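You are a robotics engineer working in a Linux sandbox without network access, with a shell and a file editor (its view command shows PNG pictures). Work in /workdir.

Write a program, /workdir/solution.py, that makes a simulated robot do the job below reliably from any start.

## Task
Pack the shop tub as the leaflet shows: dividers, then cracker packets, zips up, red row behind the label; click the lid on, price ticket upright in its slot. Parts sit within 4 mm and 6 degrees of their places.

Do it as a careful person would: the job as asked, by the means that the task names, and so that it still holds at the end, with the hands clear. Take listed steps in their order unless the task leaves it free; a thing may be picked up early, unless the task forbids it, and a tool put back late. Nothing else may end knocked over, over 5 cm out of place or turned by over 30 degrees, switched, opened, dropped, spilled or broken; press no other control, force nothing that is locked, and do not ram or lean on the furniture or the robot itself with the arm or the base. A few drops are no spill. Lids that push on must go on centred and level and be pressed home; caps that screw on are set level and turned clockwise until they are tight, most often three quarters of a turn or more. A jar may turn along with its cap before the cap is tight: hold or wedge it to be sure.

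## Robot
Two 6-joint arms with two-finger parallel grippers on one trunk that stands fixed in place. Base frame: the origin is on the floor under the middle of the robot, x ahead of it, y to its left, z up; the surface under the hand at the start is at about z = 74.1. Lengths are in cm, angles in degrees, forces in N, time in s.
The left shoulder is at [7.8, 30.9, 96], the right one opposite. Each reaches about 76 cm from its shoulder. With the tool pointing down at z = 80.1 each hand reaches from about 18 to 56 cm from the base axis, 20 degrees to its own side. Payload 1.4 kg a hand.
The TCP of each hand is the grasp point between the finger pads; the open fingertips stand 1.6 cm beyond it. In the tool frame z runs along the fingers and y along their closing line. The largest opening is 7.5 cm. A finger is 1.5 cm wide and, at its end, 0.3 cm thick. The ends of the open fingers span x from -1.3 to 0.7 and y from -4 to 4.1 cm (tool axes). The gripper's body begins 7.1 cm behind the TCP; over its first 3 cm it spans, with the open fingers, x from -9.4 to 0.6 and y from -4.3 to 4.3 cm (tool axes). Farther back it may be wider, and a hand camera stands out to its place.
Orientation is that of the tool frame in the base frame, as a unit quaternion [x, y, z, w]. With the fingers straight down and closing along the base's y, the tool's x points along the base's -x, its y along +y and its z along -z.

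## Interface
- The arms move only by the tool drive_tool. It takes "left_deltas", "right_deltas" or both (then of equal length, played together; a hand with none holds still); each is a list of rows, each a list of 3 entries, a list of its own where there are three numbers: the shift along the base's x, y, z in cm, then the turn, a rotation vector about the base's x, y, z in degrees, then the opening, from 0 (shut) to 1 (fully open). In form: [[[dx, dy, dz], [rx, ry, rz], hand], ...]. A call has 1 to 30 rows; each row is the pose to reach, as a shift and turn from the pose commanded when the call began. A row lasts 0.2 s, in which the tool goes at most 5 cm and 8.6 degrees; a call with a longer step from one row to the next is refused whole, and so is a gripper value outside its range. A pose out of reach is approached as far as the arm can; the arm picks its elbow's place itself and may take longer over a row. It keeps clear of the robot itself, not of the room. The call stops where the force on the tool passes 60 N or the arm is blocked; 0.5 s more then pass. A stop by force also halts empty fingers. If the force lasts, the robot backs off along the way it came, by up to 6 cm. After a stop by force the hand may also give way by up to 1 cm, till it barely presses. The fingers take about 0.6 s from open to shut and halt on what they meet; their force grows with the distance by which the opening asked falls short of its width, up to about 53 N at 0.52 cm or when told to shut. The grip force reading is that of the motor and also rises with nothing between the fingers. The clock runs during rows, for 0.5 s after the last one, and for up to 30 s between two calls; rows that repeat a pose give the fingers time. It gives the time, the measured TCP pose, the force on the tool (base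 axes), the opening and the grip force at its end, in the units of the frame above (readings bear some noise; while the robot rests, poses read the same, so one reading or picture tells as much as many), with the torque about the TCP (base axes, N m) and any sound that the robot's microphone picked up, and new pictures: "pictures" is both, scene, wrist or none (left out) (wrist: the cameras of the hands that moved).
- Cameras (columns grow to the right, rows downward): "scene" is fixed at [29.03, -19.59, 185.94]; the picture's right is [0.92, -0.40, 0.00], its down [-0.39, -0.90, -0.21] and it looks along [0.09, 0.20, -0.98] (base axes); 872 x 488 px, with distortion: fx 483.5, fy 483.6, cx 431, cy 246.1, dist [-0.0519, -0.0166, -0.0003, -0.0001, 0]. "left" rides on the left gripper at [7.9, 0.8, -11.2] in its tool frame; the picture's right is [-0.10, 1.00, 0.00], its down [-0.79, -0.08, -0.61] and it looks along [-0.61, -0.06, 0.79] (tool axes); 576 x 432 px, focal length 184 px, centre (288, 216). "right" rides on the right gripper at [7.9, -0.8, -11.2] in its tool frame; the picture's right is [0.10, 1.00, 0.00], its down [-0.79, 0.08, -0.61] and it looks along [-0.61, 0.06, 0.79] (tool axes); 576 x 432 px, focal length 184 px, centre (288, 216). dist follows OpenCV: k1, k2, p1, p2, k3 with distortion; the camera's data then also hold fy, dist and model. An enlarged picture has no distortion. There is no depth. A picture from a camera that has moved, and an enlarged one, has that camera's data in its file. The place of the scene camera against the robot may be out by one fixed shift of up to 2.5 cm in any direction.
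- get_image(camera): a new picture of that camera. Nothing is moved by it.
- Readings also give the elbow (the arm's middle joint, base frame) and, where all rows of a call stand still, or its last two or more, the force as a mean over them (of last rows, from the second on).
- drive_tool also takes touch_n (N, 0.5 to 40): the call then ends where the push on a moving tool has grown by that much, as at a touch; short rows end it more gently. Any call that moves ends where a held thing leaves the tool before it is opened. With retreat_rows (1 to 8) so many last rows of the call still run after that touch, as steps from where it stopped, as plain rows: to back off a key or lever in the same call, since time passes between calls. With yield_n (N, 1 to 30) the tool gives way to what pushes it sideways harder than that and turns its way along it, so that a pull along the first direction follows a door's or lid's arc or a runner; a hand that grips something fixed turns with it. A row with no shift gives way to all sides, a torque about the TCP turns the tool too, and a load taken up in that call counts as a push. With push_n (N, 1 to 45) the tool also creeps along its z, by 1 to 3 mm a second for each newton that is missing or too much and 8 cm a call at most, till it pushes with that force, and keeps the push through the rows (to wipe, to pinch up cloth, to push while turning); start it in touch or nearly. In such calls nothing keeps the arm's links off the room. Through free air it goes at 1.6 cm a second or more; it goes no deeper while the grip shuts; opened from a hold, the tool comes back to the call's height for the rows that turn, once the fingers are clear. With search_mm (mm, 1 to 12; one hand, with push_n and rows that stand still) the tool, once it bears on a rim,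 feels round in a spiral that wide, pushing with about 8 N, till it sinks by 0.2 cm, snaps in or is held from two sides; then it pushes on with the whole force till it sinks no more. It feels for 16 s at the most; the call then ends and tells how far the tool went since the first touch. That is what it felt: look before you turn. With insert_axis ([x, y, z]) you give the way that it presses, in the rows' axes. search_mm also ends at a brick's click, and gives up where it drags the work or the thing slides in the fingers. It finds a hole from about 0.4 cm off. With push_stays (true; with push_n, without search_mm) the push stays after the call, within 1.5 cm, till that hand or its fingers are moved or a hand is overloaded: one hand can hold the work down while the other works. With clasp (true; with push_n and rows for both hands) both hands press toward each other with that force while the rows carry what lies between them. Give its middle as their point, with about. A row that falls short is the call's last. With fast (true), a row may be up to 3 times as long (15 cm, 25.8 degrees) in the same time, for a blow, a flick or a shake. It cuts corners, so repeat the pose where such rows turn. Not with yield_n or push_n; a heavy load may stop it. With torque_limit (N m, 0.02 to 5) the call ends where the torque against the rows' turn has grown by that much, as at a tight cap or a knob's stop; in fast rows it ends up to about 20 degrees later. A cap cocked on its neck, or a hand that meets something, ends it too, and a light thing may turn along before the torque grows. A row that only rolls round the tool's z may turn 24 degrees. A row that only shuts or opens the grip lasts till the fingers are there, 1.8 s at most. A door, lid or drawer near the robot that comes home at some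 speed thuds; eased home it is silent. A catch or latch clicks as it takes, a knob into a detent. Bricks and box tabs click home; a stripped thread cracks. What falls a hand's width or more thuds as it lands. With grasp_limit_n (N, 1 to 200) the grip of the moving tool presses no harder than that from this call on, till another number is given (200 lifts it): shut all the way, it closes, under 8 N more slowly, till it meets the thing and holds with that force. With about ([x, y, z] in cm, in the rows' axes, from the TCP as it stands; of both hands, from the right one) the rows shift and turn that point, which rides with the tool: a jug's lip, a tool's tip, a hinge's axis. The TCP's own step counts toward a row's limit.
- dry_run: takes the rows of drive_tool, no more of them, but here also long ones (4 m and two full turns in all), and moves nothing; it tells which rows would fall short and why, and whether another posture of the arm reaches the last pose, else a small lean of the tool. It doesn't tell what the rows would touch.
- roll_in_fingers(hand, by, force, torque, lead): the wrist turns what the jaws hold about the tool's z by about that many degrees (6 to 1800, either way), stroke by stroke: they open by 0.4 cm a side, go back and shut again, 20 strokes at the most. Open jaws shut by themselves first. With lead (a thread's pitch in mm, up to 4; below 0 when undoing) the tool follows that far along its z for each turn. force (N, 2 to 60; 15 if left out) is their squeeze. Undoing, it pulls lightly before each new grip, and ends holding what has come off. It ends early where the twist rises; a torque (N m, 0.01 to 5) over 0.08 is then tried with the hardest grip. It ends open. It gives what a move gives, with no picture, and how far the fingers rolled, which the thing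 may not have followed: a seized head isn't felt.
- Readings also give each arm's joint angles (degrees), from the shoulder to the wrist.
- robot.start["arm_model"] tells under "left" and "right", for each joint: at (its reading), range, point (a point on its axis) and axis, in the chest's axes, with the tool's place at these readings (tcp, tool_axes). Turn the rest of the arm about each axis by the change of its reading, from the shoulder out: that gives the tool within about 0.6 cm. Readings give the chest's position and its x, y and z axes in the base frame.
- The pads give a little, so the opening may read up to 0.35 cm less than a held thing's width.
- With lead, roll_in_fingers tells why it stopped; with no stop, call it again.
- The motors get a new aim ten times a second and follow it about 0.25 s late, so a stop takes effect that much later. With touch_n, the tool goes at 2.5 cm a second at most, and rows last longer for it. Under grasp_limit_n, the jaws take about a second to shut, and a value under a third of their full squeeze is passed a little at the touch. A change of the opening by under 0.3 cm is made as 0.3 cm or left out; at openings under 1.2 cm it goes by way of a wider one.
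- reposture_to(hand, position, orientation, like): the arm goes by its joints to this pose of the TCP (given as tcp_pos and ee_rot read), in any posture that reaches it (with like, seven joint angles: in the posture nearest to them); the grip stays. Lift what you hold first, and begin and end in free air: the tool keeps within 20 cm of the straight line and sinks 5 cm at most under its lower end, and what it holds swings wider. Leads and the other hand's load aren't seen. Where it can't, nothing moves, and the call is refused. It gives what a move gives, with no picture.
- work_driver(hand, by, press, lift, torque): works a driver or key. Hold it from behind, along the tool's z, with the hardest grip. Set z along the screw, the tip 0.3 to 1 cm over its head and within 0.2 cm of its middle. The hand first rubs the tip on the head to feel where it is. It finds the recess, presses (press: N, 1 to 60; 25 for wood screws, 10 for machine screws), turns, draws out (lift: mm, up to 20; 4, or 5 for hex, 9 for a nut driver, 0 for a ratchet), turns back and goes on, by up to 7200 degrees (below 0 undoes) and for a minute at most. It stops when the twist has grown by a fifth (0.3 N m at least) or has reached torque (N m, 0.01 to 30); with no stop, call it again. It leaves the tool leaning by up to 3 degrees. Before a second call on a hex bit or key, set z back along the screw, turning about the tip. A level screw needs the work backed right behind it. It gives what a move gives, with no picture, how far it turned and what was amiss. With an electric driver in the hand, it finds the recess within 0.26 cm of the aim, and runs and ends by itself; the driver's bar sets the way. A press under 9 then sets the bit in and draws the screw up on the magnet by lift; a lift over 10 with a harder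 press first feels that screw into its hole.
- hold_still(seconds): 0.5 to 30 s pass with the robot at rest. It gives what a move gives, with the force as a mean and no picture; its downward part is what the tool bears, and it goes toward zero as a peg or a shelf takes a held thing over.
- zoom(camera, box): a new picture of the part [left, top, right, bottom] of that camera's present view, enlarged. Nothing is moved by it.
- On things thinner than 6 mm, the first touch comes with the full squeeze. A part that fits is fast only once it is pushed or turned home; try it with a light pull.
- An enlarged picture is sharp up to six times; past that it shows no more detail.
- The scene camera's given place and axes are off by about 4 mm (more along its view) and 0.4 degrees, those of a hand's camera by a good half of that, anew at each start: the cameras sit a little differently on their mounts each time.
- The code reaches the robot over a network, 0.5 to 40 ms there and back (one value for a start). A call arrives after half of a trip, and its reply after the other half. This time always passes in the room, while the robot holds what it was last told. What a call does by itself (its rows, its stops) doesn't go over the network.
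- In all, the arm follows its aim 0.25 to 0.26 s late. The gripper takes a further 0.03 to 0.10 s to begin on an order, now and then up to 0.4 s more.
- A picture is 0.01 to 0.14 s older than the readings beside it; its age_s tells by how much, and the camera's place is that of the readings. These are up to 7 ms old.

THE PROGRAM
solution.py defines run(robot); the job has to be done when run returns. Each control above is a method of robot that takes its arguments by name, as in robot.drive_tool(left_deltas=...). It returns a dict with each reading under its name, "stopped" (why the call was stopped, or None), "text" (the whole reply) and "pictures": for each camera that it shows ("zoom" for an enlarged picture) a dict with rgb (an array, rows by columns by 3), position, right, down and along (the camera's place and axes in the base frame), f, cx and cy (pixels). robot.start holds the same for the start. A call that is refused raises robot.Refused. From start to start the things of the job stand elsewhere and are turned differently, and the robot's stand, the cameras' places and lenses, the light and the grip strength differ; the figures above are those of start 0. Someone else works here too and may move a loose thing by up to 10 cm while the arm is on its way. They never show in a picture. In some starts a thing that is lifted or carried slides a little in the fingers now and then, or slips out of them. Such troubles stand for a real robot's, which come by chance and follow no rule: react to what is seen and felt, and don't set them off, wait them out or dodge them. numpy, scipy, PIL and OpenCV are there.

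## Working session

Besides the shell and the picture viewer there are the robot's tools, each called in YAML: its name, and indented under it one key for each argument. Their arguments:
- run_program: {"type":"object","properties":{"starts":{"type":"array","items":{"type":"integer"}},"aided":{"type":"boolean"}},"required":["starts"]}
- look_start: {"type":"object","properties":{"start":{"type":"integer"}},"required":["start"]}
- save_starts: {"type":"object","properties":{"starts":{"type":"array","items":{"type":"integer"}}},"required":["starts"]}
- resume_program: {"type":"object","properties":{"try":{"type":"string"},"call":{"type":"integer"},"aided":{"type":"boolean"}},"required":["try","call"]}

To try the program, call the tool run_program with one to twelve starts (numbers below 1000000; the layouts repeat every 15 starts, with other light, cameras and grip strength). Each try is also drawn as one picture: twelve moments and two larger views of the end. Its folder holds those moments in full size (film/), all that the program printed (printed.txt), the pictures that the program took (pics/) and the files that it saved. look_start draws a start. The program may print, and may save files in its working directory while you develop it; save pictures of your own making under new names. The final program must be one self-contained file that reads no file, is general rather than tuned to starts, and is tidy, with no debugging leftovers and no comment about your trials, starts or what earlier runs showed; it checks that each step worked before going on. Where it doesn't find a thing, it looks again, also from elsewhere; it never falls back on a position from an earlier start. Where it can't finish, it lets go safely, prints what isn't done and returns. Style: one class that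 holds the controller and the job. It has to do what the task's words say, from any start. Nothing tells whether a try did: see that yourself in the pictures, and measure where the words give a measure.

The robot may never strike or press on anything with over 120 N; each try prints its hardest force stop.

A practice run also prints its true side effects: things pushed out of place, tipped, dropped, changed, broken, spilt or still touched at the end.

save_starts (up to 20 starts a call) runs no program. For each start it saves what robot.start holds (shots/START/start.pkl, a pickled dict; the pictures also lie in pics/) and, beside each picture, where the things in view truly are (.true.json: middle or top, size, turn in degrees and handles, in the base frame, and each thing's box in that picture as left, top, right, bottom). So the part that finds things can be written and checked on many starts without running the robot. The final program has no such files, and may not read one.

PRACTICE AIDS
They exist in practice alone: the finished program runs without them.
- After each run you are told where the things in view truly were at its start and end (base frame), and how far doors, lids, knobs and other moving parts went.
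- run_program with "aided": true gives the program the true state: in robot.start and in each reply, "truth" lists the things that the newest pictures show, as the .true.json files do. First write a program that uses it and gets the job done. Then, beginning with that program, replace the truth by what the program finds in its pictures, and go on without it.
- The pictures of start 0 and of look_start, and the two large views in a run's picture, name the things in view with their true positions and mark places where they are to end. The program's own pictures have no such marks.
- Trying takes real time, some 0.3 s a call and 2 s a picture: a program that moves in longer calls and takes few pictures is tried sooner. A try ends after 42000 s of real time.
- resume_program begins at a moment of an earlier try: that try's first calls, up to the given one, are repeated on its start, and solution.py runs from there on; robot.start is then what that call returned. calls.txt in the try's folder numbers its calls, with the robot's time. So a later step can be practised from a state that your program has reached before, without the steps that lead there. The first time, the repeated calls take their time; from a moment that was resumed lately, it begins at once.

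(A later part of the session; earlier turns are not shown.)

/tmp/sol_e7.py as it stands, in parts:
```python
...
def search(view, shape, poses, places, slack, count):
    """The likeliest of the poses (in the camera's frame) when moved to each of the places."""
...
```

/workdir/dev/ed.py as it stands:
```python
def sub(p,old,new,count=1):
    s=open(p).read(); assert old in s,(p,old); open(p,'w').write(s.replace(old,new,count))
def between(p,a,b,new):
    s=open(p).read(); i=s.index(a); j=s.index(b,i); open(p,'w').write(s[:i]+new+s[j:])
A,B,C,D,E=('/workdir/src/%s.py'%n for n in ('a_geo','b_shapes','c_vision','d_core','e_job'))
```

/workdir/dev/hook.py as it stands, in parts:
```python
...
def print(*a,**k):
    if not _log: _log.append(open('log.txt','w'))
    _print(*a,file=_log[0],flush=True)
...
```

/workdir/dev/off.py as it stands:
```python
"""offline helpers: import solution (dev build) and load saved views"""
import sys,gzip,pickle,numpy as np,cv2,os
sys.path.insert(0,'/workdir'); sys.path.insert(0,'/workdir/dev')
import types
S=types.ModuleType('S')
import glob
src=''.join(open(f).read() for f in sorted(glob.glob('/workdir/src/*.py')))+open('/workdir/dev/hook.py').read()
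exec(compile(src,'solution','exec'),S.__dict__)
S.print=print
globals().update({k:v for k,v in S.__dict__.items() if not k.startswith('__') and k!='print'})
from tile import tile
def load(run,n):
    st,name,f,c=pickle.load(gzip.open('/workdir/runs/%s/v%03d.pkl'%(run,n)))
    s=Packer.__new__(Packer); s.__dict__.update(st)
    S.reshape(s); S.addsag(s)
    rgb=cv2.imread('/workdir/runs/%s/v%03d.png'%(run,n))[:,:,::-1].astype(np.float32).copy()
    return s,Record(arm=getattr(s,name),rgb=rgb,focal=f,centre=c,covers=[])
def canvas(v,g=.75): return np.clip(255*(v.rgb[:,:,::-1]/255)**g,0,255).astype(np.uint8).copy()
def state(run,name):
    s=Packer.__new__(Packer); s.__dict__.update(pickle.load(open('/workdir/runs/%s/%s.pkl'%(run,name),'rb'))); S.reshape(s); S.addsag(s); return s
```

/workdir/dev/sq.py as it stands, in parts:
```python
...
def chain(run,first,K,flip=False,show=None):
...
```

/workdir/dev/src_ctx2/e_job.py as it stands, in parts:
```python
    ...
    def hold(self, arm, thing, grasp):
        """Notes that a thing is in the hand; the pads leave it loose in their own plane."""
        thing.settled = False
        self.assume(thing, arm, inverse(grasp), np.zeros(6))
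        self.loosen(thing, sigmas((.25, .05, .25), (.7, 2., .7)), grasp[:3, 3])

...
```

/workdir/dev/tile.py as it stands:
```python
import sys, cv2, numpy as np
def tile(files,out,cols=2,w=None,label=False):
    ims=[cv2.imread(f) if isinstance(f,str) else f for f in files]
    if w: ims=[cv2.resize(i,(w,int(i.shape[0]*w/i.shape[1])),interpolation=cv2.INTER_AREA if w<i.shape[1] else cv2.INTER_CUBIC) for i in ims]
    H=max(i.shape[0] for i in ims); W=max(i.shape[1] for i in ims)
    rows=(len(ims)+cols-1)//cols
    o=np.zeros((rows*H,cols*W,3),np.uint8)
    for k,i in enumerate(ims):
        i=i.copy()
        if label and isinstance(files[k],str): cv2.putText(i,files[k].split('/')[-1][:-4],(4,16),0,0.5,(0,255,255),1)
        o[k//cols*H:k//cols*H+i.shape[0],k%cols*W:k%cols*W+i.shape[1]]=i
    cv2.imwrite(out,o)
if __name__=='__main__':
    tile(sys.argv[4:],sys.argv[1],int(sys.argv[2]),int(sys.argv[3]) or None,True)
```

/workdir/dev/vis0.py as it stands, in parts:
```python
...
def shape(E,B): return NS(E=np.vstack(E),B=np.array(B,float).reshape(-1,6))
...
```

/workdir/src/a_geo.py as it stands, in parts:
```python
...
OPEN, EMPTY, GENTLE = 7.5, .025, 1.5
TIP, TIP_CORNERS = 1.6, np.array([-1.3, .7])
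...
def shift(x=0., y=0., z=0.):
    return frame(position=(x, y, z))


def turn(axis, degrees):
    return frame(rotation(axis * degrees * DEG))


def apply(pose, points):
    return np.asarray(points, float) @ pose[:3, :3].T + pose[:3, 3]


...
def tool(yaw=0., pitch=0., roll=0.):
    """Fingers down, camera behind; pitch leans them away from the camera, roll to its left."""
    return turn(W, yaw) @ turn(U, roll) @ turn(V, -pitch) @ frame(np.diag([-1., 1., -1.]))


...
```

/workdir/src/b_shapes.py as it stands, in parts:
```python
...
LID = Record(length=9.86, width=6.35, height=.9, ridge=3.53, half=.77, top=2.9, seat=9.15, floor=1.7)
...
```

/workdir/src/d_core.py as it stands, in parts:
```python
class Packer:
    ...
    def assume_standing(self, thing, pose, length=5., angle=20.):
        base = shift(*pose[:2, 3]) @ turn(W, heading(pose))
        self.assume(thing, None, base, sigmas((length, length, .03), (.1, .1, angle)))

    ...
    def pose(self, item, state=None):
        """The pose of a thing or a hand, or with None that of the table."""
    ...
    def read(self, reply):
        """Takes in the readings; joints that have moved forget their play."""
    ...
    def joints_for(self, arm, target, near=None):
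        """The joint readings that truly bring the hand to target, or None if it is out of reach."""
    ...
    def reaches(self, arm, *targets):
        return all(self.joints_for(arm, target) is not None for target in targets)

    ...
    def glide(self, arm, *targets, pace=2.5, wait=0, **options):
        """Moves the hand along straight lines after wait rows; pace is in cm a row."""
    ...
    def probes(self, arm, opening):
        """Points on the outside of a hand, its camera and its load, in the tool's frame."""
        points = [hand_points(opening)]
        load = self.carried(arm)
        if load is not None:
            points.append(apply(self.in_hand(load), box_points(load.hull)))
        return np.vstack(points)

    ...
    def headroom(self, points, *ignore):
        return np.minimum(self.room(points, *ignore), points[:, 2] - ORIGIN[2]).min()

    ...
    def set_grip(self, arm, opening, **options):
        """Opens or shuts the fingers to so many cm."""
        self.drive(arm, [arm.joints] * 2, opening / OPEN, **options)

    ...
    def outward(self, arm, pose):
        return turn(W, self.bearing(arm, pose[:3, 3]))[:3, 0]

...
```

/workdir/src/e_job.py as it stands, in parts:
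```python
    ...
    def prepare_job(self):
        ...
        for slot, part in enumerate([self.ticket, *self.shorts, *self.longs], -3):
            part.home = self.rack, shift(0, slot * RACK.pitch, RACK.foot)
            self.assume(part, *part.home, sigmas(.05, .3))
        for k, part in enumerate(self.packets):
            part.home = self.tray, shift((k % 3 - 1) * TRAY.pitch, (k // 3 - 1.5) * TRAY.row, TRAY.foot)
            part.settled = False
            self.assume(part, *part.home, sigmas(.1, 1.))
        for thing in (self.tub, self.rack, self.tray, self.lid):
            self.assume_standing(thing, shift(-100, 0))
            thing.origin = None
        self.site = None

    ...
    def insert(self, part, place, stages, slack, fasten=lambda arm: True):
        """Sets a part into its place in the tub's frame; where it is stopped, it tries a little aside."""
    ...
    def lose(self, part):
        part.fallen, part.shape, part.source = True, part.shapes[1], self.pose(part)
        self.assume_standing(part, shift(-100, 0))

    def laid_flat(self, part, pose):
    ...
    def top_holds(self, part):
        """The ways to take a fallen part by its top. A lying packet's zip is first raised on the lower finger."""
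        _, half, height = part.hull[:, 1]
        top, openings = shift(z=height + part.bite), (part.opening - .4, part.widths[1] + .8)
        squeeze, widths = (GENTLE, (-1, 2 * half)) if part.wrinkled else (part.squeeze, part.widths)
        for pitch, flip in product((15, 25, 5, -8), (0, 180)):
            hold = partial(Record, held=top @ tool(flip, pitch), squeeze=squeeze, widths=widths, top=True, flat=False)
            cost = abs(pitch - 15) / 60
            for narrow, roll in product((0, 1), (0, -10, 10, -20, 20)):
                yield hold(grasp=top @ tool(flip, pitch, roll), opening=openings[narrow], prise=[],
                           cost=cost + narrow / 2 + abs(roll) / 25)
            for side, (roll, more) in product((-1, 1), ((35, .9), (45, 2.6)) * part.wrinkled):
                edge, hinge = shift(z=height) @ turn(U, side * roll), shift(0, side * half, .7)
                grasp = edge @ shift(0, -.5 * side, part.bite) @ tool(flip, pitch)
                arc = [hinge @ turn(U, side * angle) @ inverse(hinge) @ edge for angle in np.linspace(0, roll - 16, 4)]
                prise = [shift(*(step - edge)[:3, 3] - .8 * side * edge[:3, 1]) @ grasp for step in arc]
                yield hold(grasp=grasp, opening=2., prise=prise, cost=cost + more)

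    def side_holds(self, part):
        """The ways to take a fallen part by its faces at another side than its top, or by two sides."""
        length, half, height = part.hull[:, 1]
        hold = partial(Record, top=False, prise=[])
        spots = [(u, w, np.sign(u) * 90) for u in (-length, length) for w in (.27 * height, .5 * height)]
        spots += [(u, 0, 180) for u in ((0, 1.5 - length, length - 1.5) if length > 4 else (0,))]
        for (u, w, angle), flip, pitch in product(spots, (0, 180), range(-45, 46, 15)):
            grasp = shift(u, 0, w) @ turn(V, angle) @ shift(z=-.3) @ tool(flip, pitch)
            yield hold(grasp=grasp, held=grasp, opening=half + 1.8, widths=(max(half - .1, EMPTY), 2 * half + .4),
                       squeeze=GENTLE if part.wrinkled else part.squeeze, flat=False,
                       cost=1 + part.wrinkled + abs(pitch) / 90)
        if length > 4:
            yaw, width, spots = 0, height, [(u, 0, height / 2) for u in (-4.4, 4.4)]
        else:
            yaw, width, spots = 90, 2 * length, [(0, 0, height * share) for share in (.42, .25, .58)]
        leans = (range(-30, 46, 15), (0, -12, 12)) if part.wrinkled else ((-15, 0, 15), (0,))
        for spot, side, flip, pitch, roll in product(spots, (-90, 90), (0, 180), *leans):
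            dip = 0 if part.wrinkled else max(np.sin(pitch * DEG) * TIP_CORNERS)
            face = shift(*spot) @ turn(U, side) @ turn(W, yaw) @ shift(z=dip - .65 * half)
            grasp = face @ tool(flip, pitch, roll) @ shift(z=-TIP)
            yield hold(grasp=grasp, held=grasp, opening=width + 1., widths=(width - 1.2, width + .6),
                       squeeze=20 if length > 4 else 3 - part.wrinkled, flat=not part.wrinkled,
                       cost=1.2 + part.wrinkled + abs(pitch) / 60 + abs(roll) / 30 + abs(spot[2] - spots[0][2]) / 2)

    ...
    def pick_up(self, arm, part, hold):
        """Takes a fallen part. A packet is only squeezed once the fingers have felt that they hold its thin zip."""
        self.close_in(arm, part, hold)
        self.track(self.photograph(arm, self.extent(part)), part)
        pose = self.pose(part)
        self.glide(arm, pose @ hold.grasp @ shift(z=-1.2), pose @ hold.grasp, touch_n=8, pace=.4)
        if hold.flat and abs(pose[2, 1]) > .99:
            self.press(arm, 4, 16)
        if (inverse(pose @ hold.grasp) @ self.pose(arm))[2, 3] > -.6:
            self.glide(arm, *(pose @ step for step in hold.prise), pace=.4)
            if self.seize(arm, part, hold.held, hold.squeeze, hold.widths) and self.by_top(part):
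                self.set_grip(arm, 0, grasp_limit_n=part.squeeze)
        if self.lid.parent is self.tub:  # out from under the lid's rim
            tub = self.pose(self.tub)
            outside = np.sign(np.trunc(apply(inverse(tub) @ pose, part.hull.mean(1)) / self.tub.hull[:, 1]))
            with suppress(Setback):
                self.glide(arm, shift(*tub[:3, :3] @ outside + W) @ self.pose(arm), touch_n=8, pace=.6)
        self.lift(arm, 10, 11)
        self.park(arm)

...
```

```bash
cd /workdir; cp -r src src_bak19; python3 - <<'E'
import sys; sys.path.insert(0,'dev')
from ed import *
between(E,"                edge, hinge = shift(z=height)","    def side_holds","""                edge = shift(z=height) @ turn(U, side * roll)
                grasp = edge @ shift(0, -.5 * side, part.bite) @ tool(flip, pitch)
                under = edge @ shift(0, -1.3 * side, part.bite - .35) @ tool(flip, pitch)
                yield hold(grasp=grasp, opening=2., prise=[under, shift(0, -4.5 * side, -.7) @ under], cost=cost + more)

""")
sub(E,"""            self.glide(arm, *(pose @ step for step in hold.prise), pace=.4)
""","""            for step in hold.prise:
                self.glide(arm, pose @ step, pace=.5)
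                self.set_grip(arm, 0, grasp_limit_n=GENTLE)
""")
sub(E,"A lying packet's zip is first raised on the lower finger.","A lying packet's zip is prised up by the lower finger.")
sub(E,"""        part.fallen, part.shape, part.source = True, part.shapes[1], self.pose(part)
        self.assume_standing(part, shift(-100, 0))
""","""        \"\"\"Notes that a part has fallen, and as its source where it was last known.\"\"\"
        part.fallen, part.shape = True, part.shapes[1]
        if self.pose(part)[0, 3] > NOWHERE[0, 3] / 2:
            part.source = self.pose(part)
        self.assume_standing(part, NOWHERE)
""")
sub(E,"shift(-100, 0)","NOWHERE",9)
E
grep -n "NEAR_SITE =" -B6 -A14 src/*.py; cat > dev/t.py <<'E'
import sys; sys.path.insert(0,'/workdir/dev')
from off import *
s=state('158_start219','fail20'); arm=s.left; lid=s.lid; P=s.pose(lid)
print(LID, arm.limits, arm.chain.points[0], s.leeway)
def far(T0):
    out=s.outward(arm,T0)
    for d in np.arange(6,-20,-.5):
        if s.reaches(arm,shift(*d*out)@T0): return d,s.joints_for(arm,shift(*d*out)@T0).round(0), s.headroom(apply(T0,s.probes(arm,0)),lid).round(1)
for lim in (30,15):
  arm.limits[2,0]=lim
  for u in (0,-5,5):
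    for t in (50,60,65,70):
        print(lim,u,t,'roll',[far(P@shift(u,-4.5,LID.height+.7)@tool(f,15,o*t)@shift(z=-TIP)) for f,o in((0,1),(180,-1))],'pitch',far(P@shift(u,-4.5,LID.height+.7)@tool(90,t+10)@shift(z=-TIP)))
E
python3 dev/t.py
```

```text
src/b_shapes.py-19-                      (2.06, .84, 4.49), (0, .96, 1.37), (0, 1., 5.12), (1.63, .99, 3.4)])
src/b_shapes.py-20-SKIN = ConvexHull([(end * u, side * v, w) for u, v, w in PACKET.skin for end in (-1, 1) for side in (-1, 1)])
src/b_shapes.py-21-TRAY = Record(pitch=6.85, row=4.81, foot=.585, height=3.44)
src/b_shapes.py-22-RACK = Record(pitch=2.5, foot=.585, height=1.73, length=4.13)
src/b_shapes.py-23-TICKET = Record(width=2.92, height=4.83, band=3.87)
src/b_shapes.py-24-LID = Record(length=9.86, width=6.35, height=.9, ridge=3.53, half=.77, top=2.9, seat=9.15, floor=1.7)
src/b_shapes.py:25:NEAR_SITE = on_table(34, 0) @ turn(W, -90)
src/b_shapes.py-26-COLOURS = 'red', 'orange', 'green', 'white'
src/b_shapes.py-27-
src/b_shapes.py-28-
src/b_shapes.py-29-def edge(start, end, face, tint, other=ZERO, bar=0., weight=1., radius=0., rough=.05, step=.5):
src/b_shapes.py-30-    """Samples of an edge whose tint falls toward face; with other, only where it is an outline."""
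src/b_shapes.py-31-    start, end = np.array(start, float), np.array(end, float)
src/b_shapes.py-32-    length = np.linalg.norm(end - start)
src/b_shapes.py-33-    count = max(1, round(length / step))
src/b_shapes.py-34-    points = start + (end - start) * ((np.arange(count) + .5) / count)[:, None]
src/b_shapes.py-35-    rest = np.r_[(end - start) / length, face, other, list(TINTS).index(tint), bar, weight, radius, rough]
src/b_shapes.py-36-    return np.c_[points, np.tile(rest, (count, 1))]
src/b_shapes.py-37-
src/b_shapes.py-38-
src/b_shapes.py-39-def model(edges=(), blocks=(), convex=False, panes=()):
namespace(length=9.86, width=6.35, height=0.9, ridge=3.53, half=0.77, top=2.9, seat=9.15, floor=1.7) [[-145.  170.]
 [ -85.  115.]
 [  30.  172.]
 [ -85.   85.]
 [   5.  175.]
 [-115.  115.]] [ 6.01 30.   91.91] 40
30 0 50 roll [(np.float64(-5.0), array([   5.,   83.,   36.,   15.,   65., -100.]), np.float64(1.1)), (np.float64(-4.0), array([ 6., 86., 31., 12., 95., 82.]), np.float64(1.1))] pitch (np.float64(-4.5), array([ 6., 85., 34.,  3., 79., -6.]), np.float64(-1.3))
30 0 60 roll [(np.float64(-2.5), array([  5.,  89.,  32.,   2.,  63., -97.]), np.float64(1.1)), (np.float64(-2.0), array([ 6., 90., 31., -2., 94., 84.]), np.float64(1.1))] pitch (np.float64(-2.5), array([  6.,  89.,  34., -12.,  77.,  -4.]), np.float64(-3.9))
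30 0 65 roll [(np.float64(-2.0), array([  5.,  90.,  35.,  -7.,  62., -96.]), np.float64(0.5)), (np.float64(-1.5), array([  6.,  92.,  33., -10.,  93.,  85.]), np.float64(0.5))] pitch (np.float64(-2.0), array([  5.,  90.,  36., -20.,  77.,  -3.]), np.float64(-5.1))
30 0 70 roll [(np.float64(-1.5), array([  5.,  93.,  34., -14.,  62., -95.]), np.float64(-0.3)), (np.float64(-1.0), array([  6.,  95.,  31., -16.,  92.,  86.]), np.float64(-0.3))] pitch (np.float64(-1.5), array([  5.,  93.,  35., -27.,  76.,  -2.]), np.float64(-6.3))
30 -5 50 roll [(np.float64(-6.5), array([   1.,   83.,   35.,   18.,   62., -103.]), np.float64(1.1)), (np.float64(-5.5), array([ 2., 85., 33., 11., 92., 79.]), np.float64(1.1))] pitch (np.float64(-6.0), array([ 1., 84., 35.,  3., 75., -9.]), np.float64(-1.3))
30 -5 60 roll [(np.float64(-4.0), array([   0.,   90.,   30.,    5.,   59., -100.]), np.float64(1.1)), (np.float64(-3.5), array([ 1., 90., 32., -2., 90., 82.]), np.float64(1.1))] pitch (np.float64(-4.0), array([  1.,  88.,  35., -12.,  73.,  -6.]), np.float64(-3.9))
30 -5 65 roll [(np.float64(-3.5), array([  0.,  91.,  34.,  -5.,  58., -99.]), np.float64(0.5)), (np.float64(-3.0), array([  1.,  91.,  34., -10.,  89.,  83.]), np.float64(0.5))] pitch (np.float64(-3.5), array([  1.,  90.,  36., -20.,  72.,  -4.]), np.float64(-5.1))
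30 -5 70 roll [(np.float64(-3.0), array([ -0.,  93.,  33., -13.,  57., -97.]), np.float64(-0.3)), (np.float64(-2.5), array([  1.,  95.,  31., -16.,  88.,  85.]), np.float64(-0.3))] pitch (np.float64(-3.0), array([  0.,  93.,  35., -27.,  72.,  -2.]), np.float64(-6.3))
30 5 50 roll [(np.float64(-3.5), array([ 10.,  85.,  32.,  16.,  69., -96.]), np.float64(1.1)), (np.float64(-3.0), array([11., 86., 31., 12., 99., 85.]), np.float64(1.1))] pitch (np.float64(-3.5), array([11., 84., 35.,  2., 83., -4.]), np.float64(-1.3))
30 5 60 roll [(np.float64(-1.5), array([ 10.,  88.,  34.,  -0.,  67., -95.]), np.float64(1.1)), (np.float64(-1.0), array([11., 90., 32., -2., 98., 86.]), np.float64(1.1))] pitch (np.float64(-1.5), array([ 10.,  88.,  35., -13.,  82.,  -2.]), np.float64(-3.9))
30 5 65 roll [(np.float64(-1.0), array([ 10.,  89.,  37.,  -9.,  67., -94.]), np.float64(0.5)), (np.float64(-0.5), array([ 11.,  91.,  34., -10.,  97.,  87.]), np.float64(0.5))] pitch (np.float64(-0.5), array([ 10.,  93.,  31., -18.,  82.,  -1.]), np.float64(-5.1))
30 5 70 roll [(np.float64(-0.5), array([ 10.,  92.,  36., -16.,  66., -93.]), np.float64(-0.3)), (np.float64(0.0), array([ 11.,  94.,  32., -17.,  97.,  88.]), np.float64(-0.3))] pitch (np.float64(-0.5), array([ 10.,  93.,  36., -28.,  81.,  -1.]), np.float64(-6.3))
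15 0 50 roll [(np.float64(-4.5), array([  5.,  86.,  29.,  19.,  65., -99.]), np.float64(1.1)), (np.float64(-3.5), array([ 6., 92., 19., 18., 95., 82.]), np.float64(1.1))] pitch (np.float64(-4.0), array([ 6., 89., 26.,  7., 79., -6.]), np.float64(-1.3))
15 0 60 roll [(np.float64(-2.0), array([  5.,  94.,  21.,   8.,  63., -97.]), np.float64(1.1)), (np.float64(-1.5), array([ 6., 96., 19.,  4., 94., 84.]), np.float64(1.1))] pitch (np.float64(-2.0), array([ 6., 92., 27., -8., 78., -4.]), np.float64(-3.9))
15 0 65 roll [(np.float64(-1.5), array([  5.,  94.,  27.,  -3.,  63., -96.]), np.float64(0.5)), (np.float64(-1.0), array([ 6., 96., 24., -5., 93., 85.]), np.float64(0.5))] pitch (np.float64(-1.5), array([  5.,  93.,  29., -17.,  77.,  -3.]), np.float64(-5.1))
15 0 70 roll [(np.float64(-1.0), array([  5.,  97.,  26., -10.,  62., -95.]), np.float64(-0.3)), (np.float64(-0.5), array([  6., 100.,  20., -10.,  92.,  86.]), np.float64(-0.3))] pitch (np.float64(-1.0), array([  5.,  97.,  27., -23.,  76.,  -2.]), np.float64(-6.3))
15 -5 50 roll [(np.float64(-6.0), array([   1.,   87.,   27.,   22.,   62., -103.]), np.float64(1.1)), (np.float64(-5.0), array([ 2., 90., 23., 16., 92., 79.]), np.float64(1.1))] pitch (np.float64(-5.5), array([ 1., 88., 27.,  7., 75., -9.]), np.float64(-1.3))
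15 -5 60 roll [(np.float64(-3.5), array([   0.,   97.,   16.,   12.,   59., -100.]), np.float64(1.1)), (np.float64(-3.0), array([ 1., 95., 22.,  3., 90., 82.]), np.float64(1.1))] pitch (np.float64(-3.5), array([ 1., 92., 27., -7., 73., -6.]), np.float64(-3.9))
15 -5 65 roll [(np.float64(-3.0), array([  0.,  95.,  25.,  -0.,  58., -99.]), np.float64(0.5)), (np.float64(-2.5), array([ 1., 95., 25., -6., 89., 83.]), np.float64(0.5))] pitch (np.float64(-3.0), array([  1.,  93.,  30., -16.,  72.,  -4.]), np.float64(-5.1))
15 -5 70 roll [(np.float64(-2.5), array([ -0.,  98.,  24.,  -8.,  57., -97.]), np.float64(-0.3)), (np.float64(-2.0), array([  1., 100.,  21., -11.,  88.,  85.]), np.float64(-0.3))] pitch (np.float64(-2.5), array([  0.,  97.,  27., -23.,  72.,  -2.]), np.float64(-6.3))
15 5 50 roll [(np.float64(-3.0), array([ 10.,  90.,  21.,  21.,  69., -96.]), np.float64(1.1)), (np.float64(-2.5), array([11., 92., 18., 19., 99., 85.]), np.float64(1.1))] pitch (np.float64(-3.0), array([11., 88., 27.,  6., 83., -4.]), np.float64(-1.3))
15 5 60 roll [(np.float64(-1.0), array([ 10.,  92.,  26.,   4.,  67., -95.]), np.float64(1.1)), (np.float64(-0.5), array([11., 95., 21.,  4., 98., 86.]), np.float64(1.1))] pitch (np.float64(-1.0), array([10., 92., 28., -9., 82., -2.]), np.float64(-3.9))
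15 5 65 roll [(np.float64(-0.5), array([ 10.,  93.,  30.,  -6.,  67., -94.]), np.float64(0.5)), (np.float64(0.0), array([11., 95., 25., -6., 97., 87.]), np.float64(0.5))] pitch (np.float64(0.0), array([ 10.,  99.,  17., -11.,  82.,  -1.]), np.float64(-5.1))
15 5 70 roll [(np.float64(0.0), array([ 10.,  96.,  29., -13.,  66., -93.]), np.float64(-0.3)), (np.float64(0.5), array([ 11.,  99.,  22., -11.,  97.,  88.]), np.float64(-0.3))] pitch (np.float64(0.0), array([ 10.,  96.,  29., -24.,  81.,  -1.]), np.float64(-6.3))
```

```bash
cd /workdir; ls runs/158_start215/film | head -20; ls shots/5/pics; python3 - <<'E'
import cv2,numpy as np,glob
a=cv2.imread(glob.glob('/workdir/shots/5/pics/*scene.png')[0])
f=sorted(glob.glob('/workdir/runs/158_start215/film/*'))
b=cv2.imread(f[4]); print(b.shape)
b=cv2.resize(b,(int(b.shape[1]*488/b.shape[0]),488))
c=np.hstack([cv2.imread('/workdir/runs/158_start215/o%03d.jpg'%k) for k in (99,100,101)])
top=np.hstack([a,b]); c=cv2.resize(c,(top.shape[1],int(c.shape[0]*top.shape[1]/c.shape[1])))
cv2.imwrite('/tmp/c.png',np.vstack([top,c]))
E
```

```text
00_0s.png
01_49s.png
02_132s.png
03_214s.png
04_337s.png
05_632s.png
06_762s.png
07_957s.png
08_1086s.png
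09_1237s.png
10_1432s.png
11_1455s.png
000_left.json
000_left.png
000_left.true.json
000_right.json
000_right.png
000_right.true.json
000_scene.json
000_scene.png
000_scene.true.json
(400, 640, 3)
```

View /tmp/c.png

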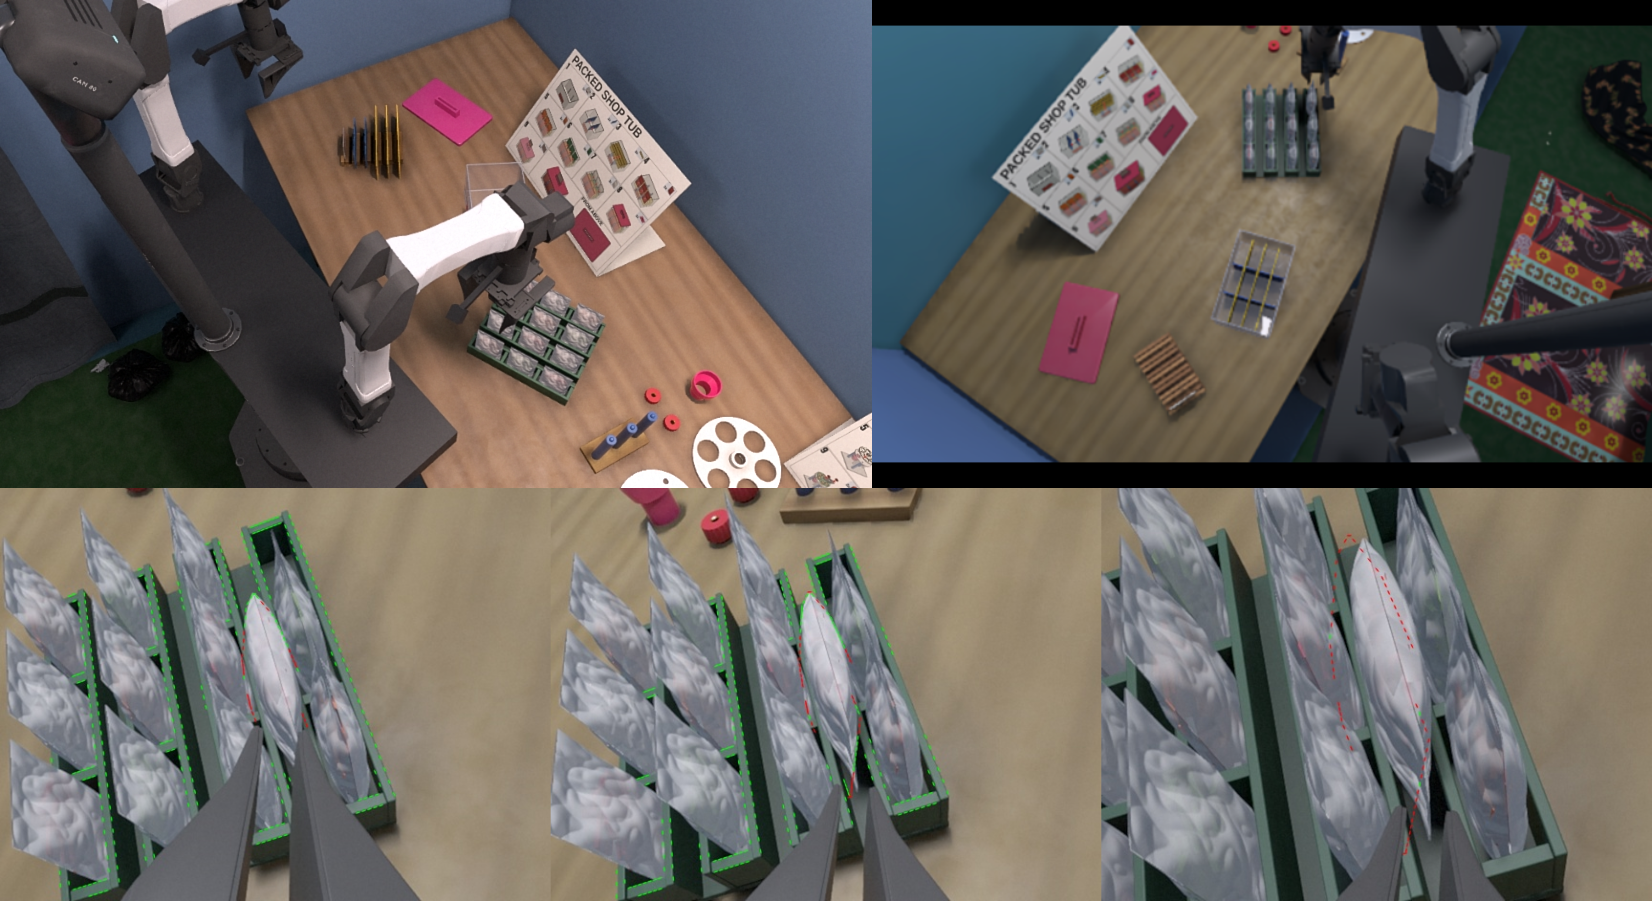

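```bash
cd /workdir; cat > dev/falls.py <<'E'
import glob,re,sys
for f in sorted(glob.glob('/workdir/runs/*/log.txt'),key=lambda f:int(f.split('/')[-2].split('_')[0])):
    if int(f.split('/')[-2].split('_')[0])<int(sys.argv[1]): continue
    for st in open(f).read().split('=== STEP')[1:]:
        if 'packet' not in st[:30] or 'SAVED hunted' not in st: continue
        pre=st[:st.index('SAVED hunted')]; m=re.findall(r'made out \w+ packet v \d+ (\[.*?\] yaw \S+ tilt \S+)',pre)
        print(f.split('/')[-2],st.split()[0],'emu ' if '# drop' in st else 'REAL',m[-1] if m else '', ' '.join(re.findall(r'# safest risk (\S+)',st))[:70],'FAIL' if 'SAVED fail' in st else 'ok' if re.search(r'SAVED s\d',st) else '?')
E
python3 dev/falls.py 128
```

```text
128_start167 7 REAL [45.8  1.5 74.9] yaw -178 tilt 89 1.1 0.2 7.1 0.1 0.0 0.0 0.0 0.0 0.2 FAIL
130_start165 18 REAL [47.9  5.5 75.1] yaw -160 tilt 91 0.0 0.5 ok
131_start175 12 REAL [31.6 23.5 75.3] yaw -177 tilt 90 1.2 0.5 ok
132_start180 7 emu  [ 45.2 -14.5  75.1] yaw -62 tilt 90 83.9 45.3 0.0 0.5 ok
132_start180 10 emu  [ 42.9 -28.4  78.9] yaw 118 tilt 5 0.0 ok
132_start180 12 emu  [ 62.5 -33.3  78.9] yaw -61 tilt 1 0.0 ok
132_start180 13 emu  [ 47.5 -34.3  78.9] yaw -59 tilt 1 0.0 ok
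132_start180 15 REAL [ 59.7 -35.3  78.8] yaw -60 tilt 14 0.0 ok
132_start180 16 emu  [ 48.7 -26.   78.8] yaw 120 tilt 16 0.0 0.0 ok
132_start180 18 emu  [54.8 -7.5 74.8] yaw 175 tilt 90 0.0 0.5 0.2 ok
132_start179 8 emu  [36.4 -0.1 81.5] yaw 114 tilt 51 0.0 ok
132_start179 9 emu  [33.8  1.5 82.5] yaw -89 tilt 54 0.0 ok
132_start179 10 REAL [ 47.6 -21.6  75. ] yaw -10 tilt 90 0.0 0.2 ok
132_start179 11 emu  [36.1 -1.6 78.7] yaw -91 tilt 1  ok
132_start179 12 REAL [47.  -7.  74.9] yaw 15 tilt 89 1.7 0.2 ok
132_start179 13 emu  [37.4 -3.4 81.5] yaw 3 tilt 85 0.1 12.8 0.0 8.8 0.0 6.2 6.4 7.0 ok
132_start179 15 emu  [ 52.6 -38.1  78.4] yaw 68 tilt 91 0.0 0.5 ok
132_start179 18 emu  [47.4 -7.8 75. ] yaw 87 tilt 91 0.0 0.5 ok
132_start176 8 emu  [32.5 -1.4 78.7] yaw -88 tilt 1  ok
132_start176 10 emu  [ 47.5 -17.4  78.8] yaw -106 tilt 2 0.0 ok
132_start176 12 emu  [35.1  5.3 78.7] yaw -90 tilt 1  ok
132_start176 13 emu  [38.4 -7.2 78.6] yaw -90 tilt 2  ok
132_start176 15 emu  [ 53.1 -33.1  78.9] yaw -106 tilt 1 0.0 ok
132_start176 18 emu  [41.1  4.9 78.6] yaw -93 tilt 1  ok
132_start181 7 emu  [33.  -2.  81.4] yaw -92 tilt 131 2.2 0.5 0.2 0.0 0.1 ok
132_start181 9 emu  [44.8  9.1 75. ] yaw -3 tilt 89 0.2 ok
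132_start181 12 emu  [ 52.9 -36.7  78.8] yaw -132 tilt 2 0.0 ok
132_start181 14 emu  [45.9 -7.2 75. ] yaw 67 tilt 90 0.0 0.2 ok
132_start181 16 emu  [ 54.5 -20.   78.9] yaw -131 tilt 2 0.0 ok
132_start181 17 emu  [41.9 -8.8 78.3] yaw 78 tilt 24 0.0 0.5 0.5 0.5 0.5 0.2 0.2 0.5 FAIL
132_start178 7 emu  [ 46.7 -19.2  78.9] yaw 84 tilt 12 0.0 ok
132_start178 9 emu  [49.6  1.7 75.1] yaw 91 tilt 90 0.0 0.2 0.2 ok
132_start178 12 emu  [ 57.1 -26.8  78.8] yaw -84 tilt 2 0.0 ok
132_start178 13 emu  [ 41.8 -14.3  79. ] yaw -84 tilt 60 0.0 0.0 0.0 0.0 0.5 0.5 0.5 0.2 FAIL
132_start177 7 emu  [32.3 -7.3 78.7] yaw -90 tilt 1  ok
134_start181 7 REAL [30.4 25.4 75.2] yaw 61 tilt 89 2.2 0.0 0.5 ok
135_start177 10 REAL [ 34.7 -27.   75.1] yaw 116 tilt 90 0.5 ok
136_start178 13 REAL [ 32.9 -20.2  75.1] yaw 175 tilt 90 0.0 0.5 ok
137_start181 17 REAL [ 31.3 -18.   75.1] yaw 90 tilt 90 0.0 0.0 0.5 ok
141_start188 10 emu  [ 42.2 -27.3  80.3] yaw -87 tilt 22 0.0 ok
141_start188 13 emu  [ 40.5 -18.2  76.6] yaw -1 tilt 90 0.0 0.0 0.5 ok
141_start188 16 emu  [41.8 -7.9 78.6] yaw -91 tilt 1  ok
141_start192 7 emu  [ 49.1 -20.   78.9] yaw -93 tilt 1 0.0 ok
141_start192 13 emu  [ 34.6 -17.3  75.1] yaw -81 tilt 90 0.2 0.2 0.2 0.0 0.2 0.2 0.0 FAIL
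141_start190 8 emu  [40.2 -6.1 82.5] yaw 87 tilt 54 0.0 0.0 0.0 ok
141_start190 14 emu  [ 53.1 -20.7  78.9] yaw 87 tilt 1 0.0 ok
141_start190 17 emu  [ 47.9 -28.6  79. ] yaw -85 tilt 60 0.0 ok
141_start194 10 emu  [ 40.4 -16.   78.3] yaw 86 tilt 1 0.0 ok
141_start194 14 emu  [ 53.1 -35.4  78.8] yaw -101 tilt 2 0.0 ok
141_start194 16 emu  [ 48.4 -34.4  78.7] yaw 80 tilt 3 0.0 ok
141_start191 7 emu  [ 43.9 -30.4  78.8] yaw -107 tilt 2 0.0 ok
141_start191 12 emu  [35.6  5.4 83.3] yaw -89 tilt 17 0.0 ok
141_start191 18 emu  [ 59.6 -27.6  78.7] yaw -106 tilt 3 0.0 ok
141_start189 10 emu  [ 30.6 -17.3  75.1] yaw 63 tilt 90 0.0 0.0 0.0 0.0 0.2 0.2 0.2 ok
141_start189 12 emu  [ 58.6 -40.2  78.8] yaw -68 tilt 2 0.0 ok
141_start189 15 emu  [ 54.1 -41.8  78.8] yaw -68 tilt 2 0.0 ok
156_start215 9 REAL [ 46.7 -29.7  78.8] yaw -73 tilt 2 0.0 ok
156_start215 13 REAL [ 40.8 -19.2  75.1] yaw 30 tilt 90 0.0 0.0 0.0 0.5 0.5 0.0 0.0 0.5 FAIL
156_start219 12 REAL [ 45.  -10.6  78.1] yaw 92 tilt 27 37.7 0.0 0.0 0.5 ok
158_start217 8 emu  [ 42.7 -23.4  78.9] yaw -106 tilt 2 0.0 ok
158_start217 10 emu  [34.  -5.6 78.8] yaw -90 tilt 1  ok
158_start217 15 emu  [44.2 -4.1 78.3] yaw -95 tilt 1 0.0 ok
158_start217 18 emu  [47.3 -8.1 75. ] yaw 164 tilt 90 0.0 0.5 ok
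158_start215 7 emu  [ 35.9 -35.   79.6] yaw 23 tilt 90 9.2 34.7 72.7 30.3 34.5 7.3 43.5 7.3 FAIL
158_start219 7 emu  [ 44.9 -45.4  78.9] yaw -69 tilt 2 0.0 ok
158_start219 10 emu  [35.5 -7.4 78.7] yaw 90 tilt 1  ok
158_start219 15 emu  [ 53.9 -41.8  78.9] yaw -69 tilt 1 0.0 ok
158_start219 18 emu  [37.3  4.3 80.9] yaw 91 tilt 7 0.0 0.0 ok
158_start218 9 emu  [32.6  4.7 78.8] yaw -89 tilt 9 0.2 ok
158_start218 12 emu  [35.8  5.  78.7] yaw 90 tilt 2  ok
158_start218 14 REAL [ 51.7 -27.   78.9] yaw -93 tilt 2 0.0 0.5 0.5 0.5 0.5 0.5 0.5 FAIL
158_start222 7 REAL [ 49.2 -20.4  78.8] yaw -92 tilt 2 0.0 0.0 0.5 0.5 0.0 0.0 0.0 FAIL
158_start225 9 emu  [48.  -1.9 75.2] yaw 81 tilt 90 0.0 0.5 ok
158_start225 10 emu  [ 41.2 -24.3  78.9] yaw -63 tilt 2 0.0 ok
158_start225 13 emu  [ 44.  -30.1  78.9] yaw -61 tilt 1 0.0 ok
```

```bash
cd /workdir; for p in 222:hunted238 222:hunted303 218:hunted528; do s=${p%%:*}; h=${p##*:}; L=$(grep -n "SAVED $h" runs/158_start$s/log.txt | head -1 | cut -d: -f1); echo == $p; sed -n "$((L)),$((L+40))p" runs/158_start$s/log.txt | grep -E "^(t|#|SLIP|<run|  v.*packet)" | cut -c1-190; done;  grep -E "^(=== STEP 14|# drop|SLIP|SAVED hunted|# safest)" runs/158_start218/log.txt | head -22 | cut -c1-150
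```

```text
== 222:hunted238
# truth err [-0.1 -0.1 -0. ] yaw -92.0 tilt 0 
# safest risk 0.0 ('right', 'cost 0.00 op 2.0', array([0. , 0. , 9.5]), 'z', array([-0.05, -0.26, -0.96])) 0s
t473.4 r [ 49.63 -19.4   94.8 ] err [ 0.01 -0.03 -0.07  0.01  0.07  0.31] w 1.98 g 0.0 F [0.9 0.1 0.7]   
  v103 r JOLT red packet ok sc 0.91 n 48 sur 0.8 d [0.13 0.18 0.04 2.24 0.36 0.83] f 553
t477.8 r [ 49.32 -19.54  88.05] err [ 0.11 -0.09  0.12 -0.09  0.05 -0.44] w 1.98 g 0.0 F [-1.2 -0.8  0.9] {'touch_n': 10}  
  v104 r track red packet ok sc 0.96 n 35 sur 0.0 d [-0.01  0.   -0.    0.08 -0.07 -0.12] f 457
t480.3 r [ 49.05 -20.12  85.86] err [-0.09 -0.13 -0.11  0.08  0.13 -0.13] w 1.98 g 0.1 F [ 1.8 -0.3 -0.2] {'touch_n': 10}  
  v105 r track red packet ok sc 0.91 n 30 sur 0.0 d [-0.01  0.04 -0.01  0.04 -0.05 -0.03] f 632
t482.1 r [ 49.22 -20.23  84.12] err [ 0.03  0.23  0.07 -0.08 -0.17  0.1 ] w 1.98 g 0.2 F [0.2 0.  0.5] {'touch_n': 8}  
t484.1 r [ 49.19 -20.36  84.  ] err [-0.03 -0.12 -0.11 -0.07  0.13  0.31] w 0.07 g 48.8 F [-1.5 -0.2 -0.3] {'grasp_limit_n': 1.5}  
t485.0 r [ 49.19 -20.36  84.  ] err [ 0.  0.  0.  0. -0. -0.] w 0.07 g 48.0 F [-1.5 -0.3 -0.3] {'grasp_limit_n': 12}  
t487.2 r [ 49.21 -20.32  94.92] err [ 0.01  0.04 -0.07 -0.06  0.02  0.08] w 0.07 g 48.1 F [2.2 0.7 0.4]   
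t495.1 r [ 27.91 -25.04 106.07] err [-0.09 -0.04  0.08  0.13  0.35  0.07] w 0.07 g 48.3 F [0.6 0.6 0. ]   
t501.3 l [ 14.97  12.04 103.91] err [-0.03  0.03 -0.08 -0.17  0.07  0.03] w 1.19 g 0.1 F [0.1 0.1 0. ]   
SLIP at step 7 red packet t 502.6 [ 32.94 -18.49  94.79  51.38]
== 222:hunted303
# truth err [0.1 0.1 0. ] yaw 129.0 tilt 90 
# safest risk 0.0 ('right', 'cost 2.17 op 2.8', array([-2.4,  0. ,  2.3]), 'z', array([ 0.18,  0.19, -0.97])) 1s
t633.0 r [ 34.83 -17.76  90.18] err [-0.13 -0.08  0.2   0.11  0.13 -0.17] w 2.81 g 0.0 F [ 0.4 -0.8 -0.6]   thud
  v122 r track red packet ok sc 0.76 n 42 sur 0.1 d [-0.01 -0.04  0.01  0.09 -0.08 -0.18] f 491
t637.4 r [ 34.95 -17.67  83.03] err [-0.01 -0.03  0.02 -0.06 -0.18  0.29] w 2.81 g 0.0 F [ 0.7 -0.7  0.8] {'touch_n': 10}  thud
  v123 r track red packet ok sc 0.77 n 47 sur 0.4 d [-0.01  0.03 -0.   -0.11 -0.01 -0.02] f 428
t639.7 r [ 35.31 -17.15  81.08] err [-0.01  0.12  0.03 -0.14 -0.26  0.16] w 2.81 g 0.0 F [-0.2 -0.4  0.9] {'touch_n': 10}  thud
  v124 r JOLT red packet ok sc 0.69 n 42 sur 0.2 d [ 0.02  0.08 -0.12  0.35 -0.08 -0.04] f 603
t641.8 r [ 35.77 -16.99  78.9 ] err [ 0.2  -0.05 -0.21 -0.34  0.57 -0.27] w 2.81 g 0.0 F [-0.4 -0.2  0.1] {'touch_n': 8}  thud
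t643.3 r [ 35.77 -16.96  78.9 ] err [-0.    0.02  0.    0.15 -0.06  0.01] w 1.88 g 3.4 F [0.1 0.6 0. ] {'grasp_limit_n': 1.5}  thud
t645.5 r [ 35.69 -17.    89.74] err [-0.05 -0.04 -0.14 -0.15  0.06 -0.01] w 1.88 g 3.6 F [ 0.4  0.4 -1.3]   thud
t648.5 r [ 28.13 -24.9  106.05] err [ 0.13  0.08  0.05 -0.16 -0.17 -0.02] w 1.88 g 3.5 F [ 0.2 -0.3  0.3]   thud
t659.1 r [ 32.06 -17.99  84.82] err [0.05 0.01 0.06 0.02 0.03 0.05] w 1.88 g 3.7 F [0.  0.2 0.5]   thud
t660.0 r [ 31.92 -17.96  81.28] err [-0.07  0.03  0.02  0.02  0.03  0.05] w 1.88 g 3.5 F [ 0.2 -0.1  0.6]   thud
t661.6 r [ 32.1  -18.02  78.68] err [ 0.09 -0.01 -0.08  0.01 -0.07 -0.12] w 1.88 g 4.0 F [ 0.2 -0.1  0.8] {'touch_n': 6}  thud
t662.7 r [ 32.15 -17.97  78.7 ] err [ 0.05  0.04  0.02  0.14 -0.24 -0.03] w 3.37 g 0.1 F [-0.1 -0.5 -0.1]   thud
SLIP at step 7 red packet t 662.7 [ 32.21 -15.3   76.74  29.82]
t664.7 r [ 29.99 -18.26  81.54] err [ 0.12 -0.06  0.02  0.17 -0.18  0.17] w 3.37 g 0.0 F [1.1 0.7 0.3]   thud
t666.5 r [ 29.83 -18.29  89.45] err [-0.16 -0.04 -0.09  0.05 -0.01 -0.15] w 3.37 g 0.0 F [-0.2 -0.7  0. ]   thud
t674.7 r [ 26.08 -20.44  97.87] err [ 0.08 -0.12  0.14  0.31  0.25 -0.33] w 7.49 g 0.0 F [-0.1 -1.  -0.3]   thud
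t675.5 r [ 26.08 -20.44  97.87] err [ 0. -0.  0.  0. -0. -0.] w 7.49 g 0.1 F [-0.8 -0.3  0.3]   thud
t677.3 r [ 22.91 -21.77  97.8 ] err [ 0.    0.14 -0.06  0.18  0.18  0.36] w 7.49 g 0.1 F [ 1.4  0.1 -0.3]   thud
t681.3 r [ 30.1  -17.58 103.87] err [-0.11 -0.14 -0.02 -0.52 -0.03  0.39] w 7.49 g 0.0 F [-1.4 -1.2 -0.8]   thud
== 218:hunted528
# truth err [-0.3 -0.2  0. ] yaw -92.0 tilt 0 
# safest risk 0.0 ('right', 'cost 0.00 op 2.0', array([0. , 0. , 9.5]), 'z', array([-0.04, -0.27, -0.96])) 0s
t1051.1 r [ 51.91 -25.8   94.99] err [-0.09  0.    0.02 -0.14 -0.03  0.26] w 1.98 g 0.1 F [-1.4 -0.2 -0.9]   
  v213 r track green packet ok sc 0.65 n 33 sur 0.3 d [-0.04  0.06  0.   -0.03 -0.02 -0.2 ] f 530
t1057.2 r [ 52.05 -25.77  87.86] err [-0.   -0.02 -0.14 -0.06 -0.11 -0.43] w 1.98 g 0.1 F [ 0.9 -0.1  0.8] {'touch_n': 10}  
  v214 r JOLT green packet ok sc 0.84 n 41 sur 0.5 d [-0.13  0.11 -0.    0.27 -0.48 -1.35] f 442
t1060.8 r [ 52.08 -26.08  86.01] err [ 0.07  0.04 -0.03  0.22  0.29  0.19] w 1.98 g 0.2 F [1.  0.9 0. ] {'touch_n': 10}  
  v215 r track green packet ok sc 0.72 n 30 sur 0.1 d [ 0.03 -0.01  0.01 -0.03  0.15 -0.19] f 603
t1062.8 r [ 51.98 -26.49  84.26] err [ 0.03  0.25  0.14 -0.22 -0.05  0.13] w 1.98 g 0.0 F [-0.2  0.4 -0.3] {'touch_n': 8}  
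t1064.5 r [ 52.04 -26.58  84.22] err [ 0.06 -0.09 -0.04  0.16 -0.03 -0.16] w 0.06 g 54.4 F [0.2 0.5 2.8] {'grasp_limit_n': 1.5}  
t1065.5 r [ 52.04 -26.58  84.22] err [ 0.  0. -0. -0.  0.  0.] w 0.06 g 54.0 F [1.3 1.1 3.5] {'grasp_limit_n': 12}  
t1067.6 r [ 52.13 -26.46  95.24] err [ 0.1   0.1   0.01 -0.14  0.37  0.02] w 0.06 g 54.2 F [1.1 1.2 0. ]   
SLIP at step 14 green packet t 1073.9 [ 33.47 -22.66  97.93   9.5 ]
# drop (2, 0.43)
SLIP at step 9 red packet t 418.2 [ 33.18   5.05  84.4  -91.35]
SAVED hunted287 t 553.6 call 287
# safest risk 0.2 ('left', 'cost 0.50 op 1.0', array([0. , 0. , 9.5]), 'z', array([-0.13, -0.19, -0.97])) 3s
# drop (2, 0.33)
SLIP at step 12 orange packet t 713.2 [35.85  5.12 84.43 90.09]
SAVED hunted445 t 848.6 call 445
=== STEP 14 green packet
SLIP at step 14 green packet t 898.5 [ 51.79 -26.68  80.03 -92.54]
SAVED hunted528 t 1043.9 call 528
# safest risk 0.0 ('right', 'cost 0.00 op 2.0', array([0. , 0. , 9.5]), 'z', array([-0.04, -0.27, -0.96])) 0s
SLIP at step 14 green packet t 1073.9 [ 33.47 -22.66  97.93   9.5 ]
SAVED hunted588 t 1202.3 call 588
# safest risk 0.5 ('right', 'cost 0.90 op 2.0', array([0., 1., 9.]), 'z', array([ 0.27,  0.79, -0.55])) 1s
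SLIP at step 14 green packet t 1240.5 [ 31.87 -23.13  75.01  -0.9 ]
SAVED hunted662 t 1385.4 call 662
# safest risk 0.5 ('right', 'cost 0.90 op 2.0', array([0., 1., 9.]), 'z', array([ 0.27,  0.79, -0.55])) 0s
SLIP at step 14 green packet t 1424.7 [ 31.86 -22.08  75.01  -0.59]
SAVED hunted736 t 1564.8 call 736
# safest risk 0.5 ('right', 'cost 0.90 op 2.0', array([0., 1., 9.]), 'z', array([ 0.26,  0.79, -0.55])) 0s
SLIP at step 14 green packet t 1601.2 [ 31.79 -21.31  75.01  -0.02]
SAVED hunted809 t 1737.6 call 809
```

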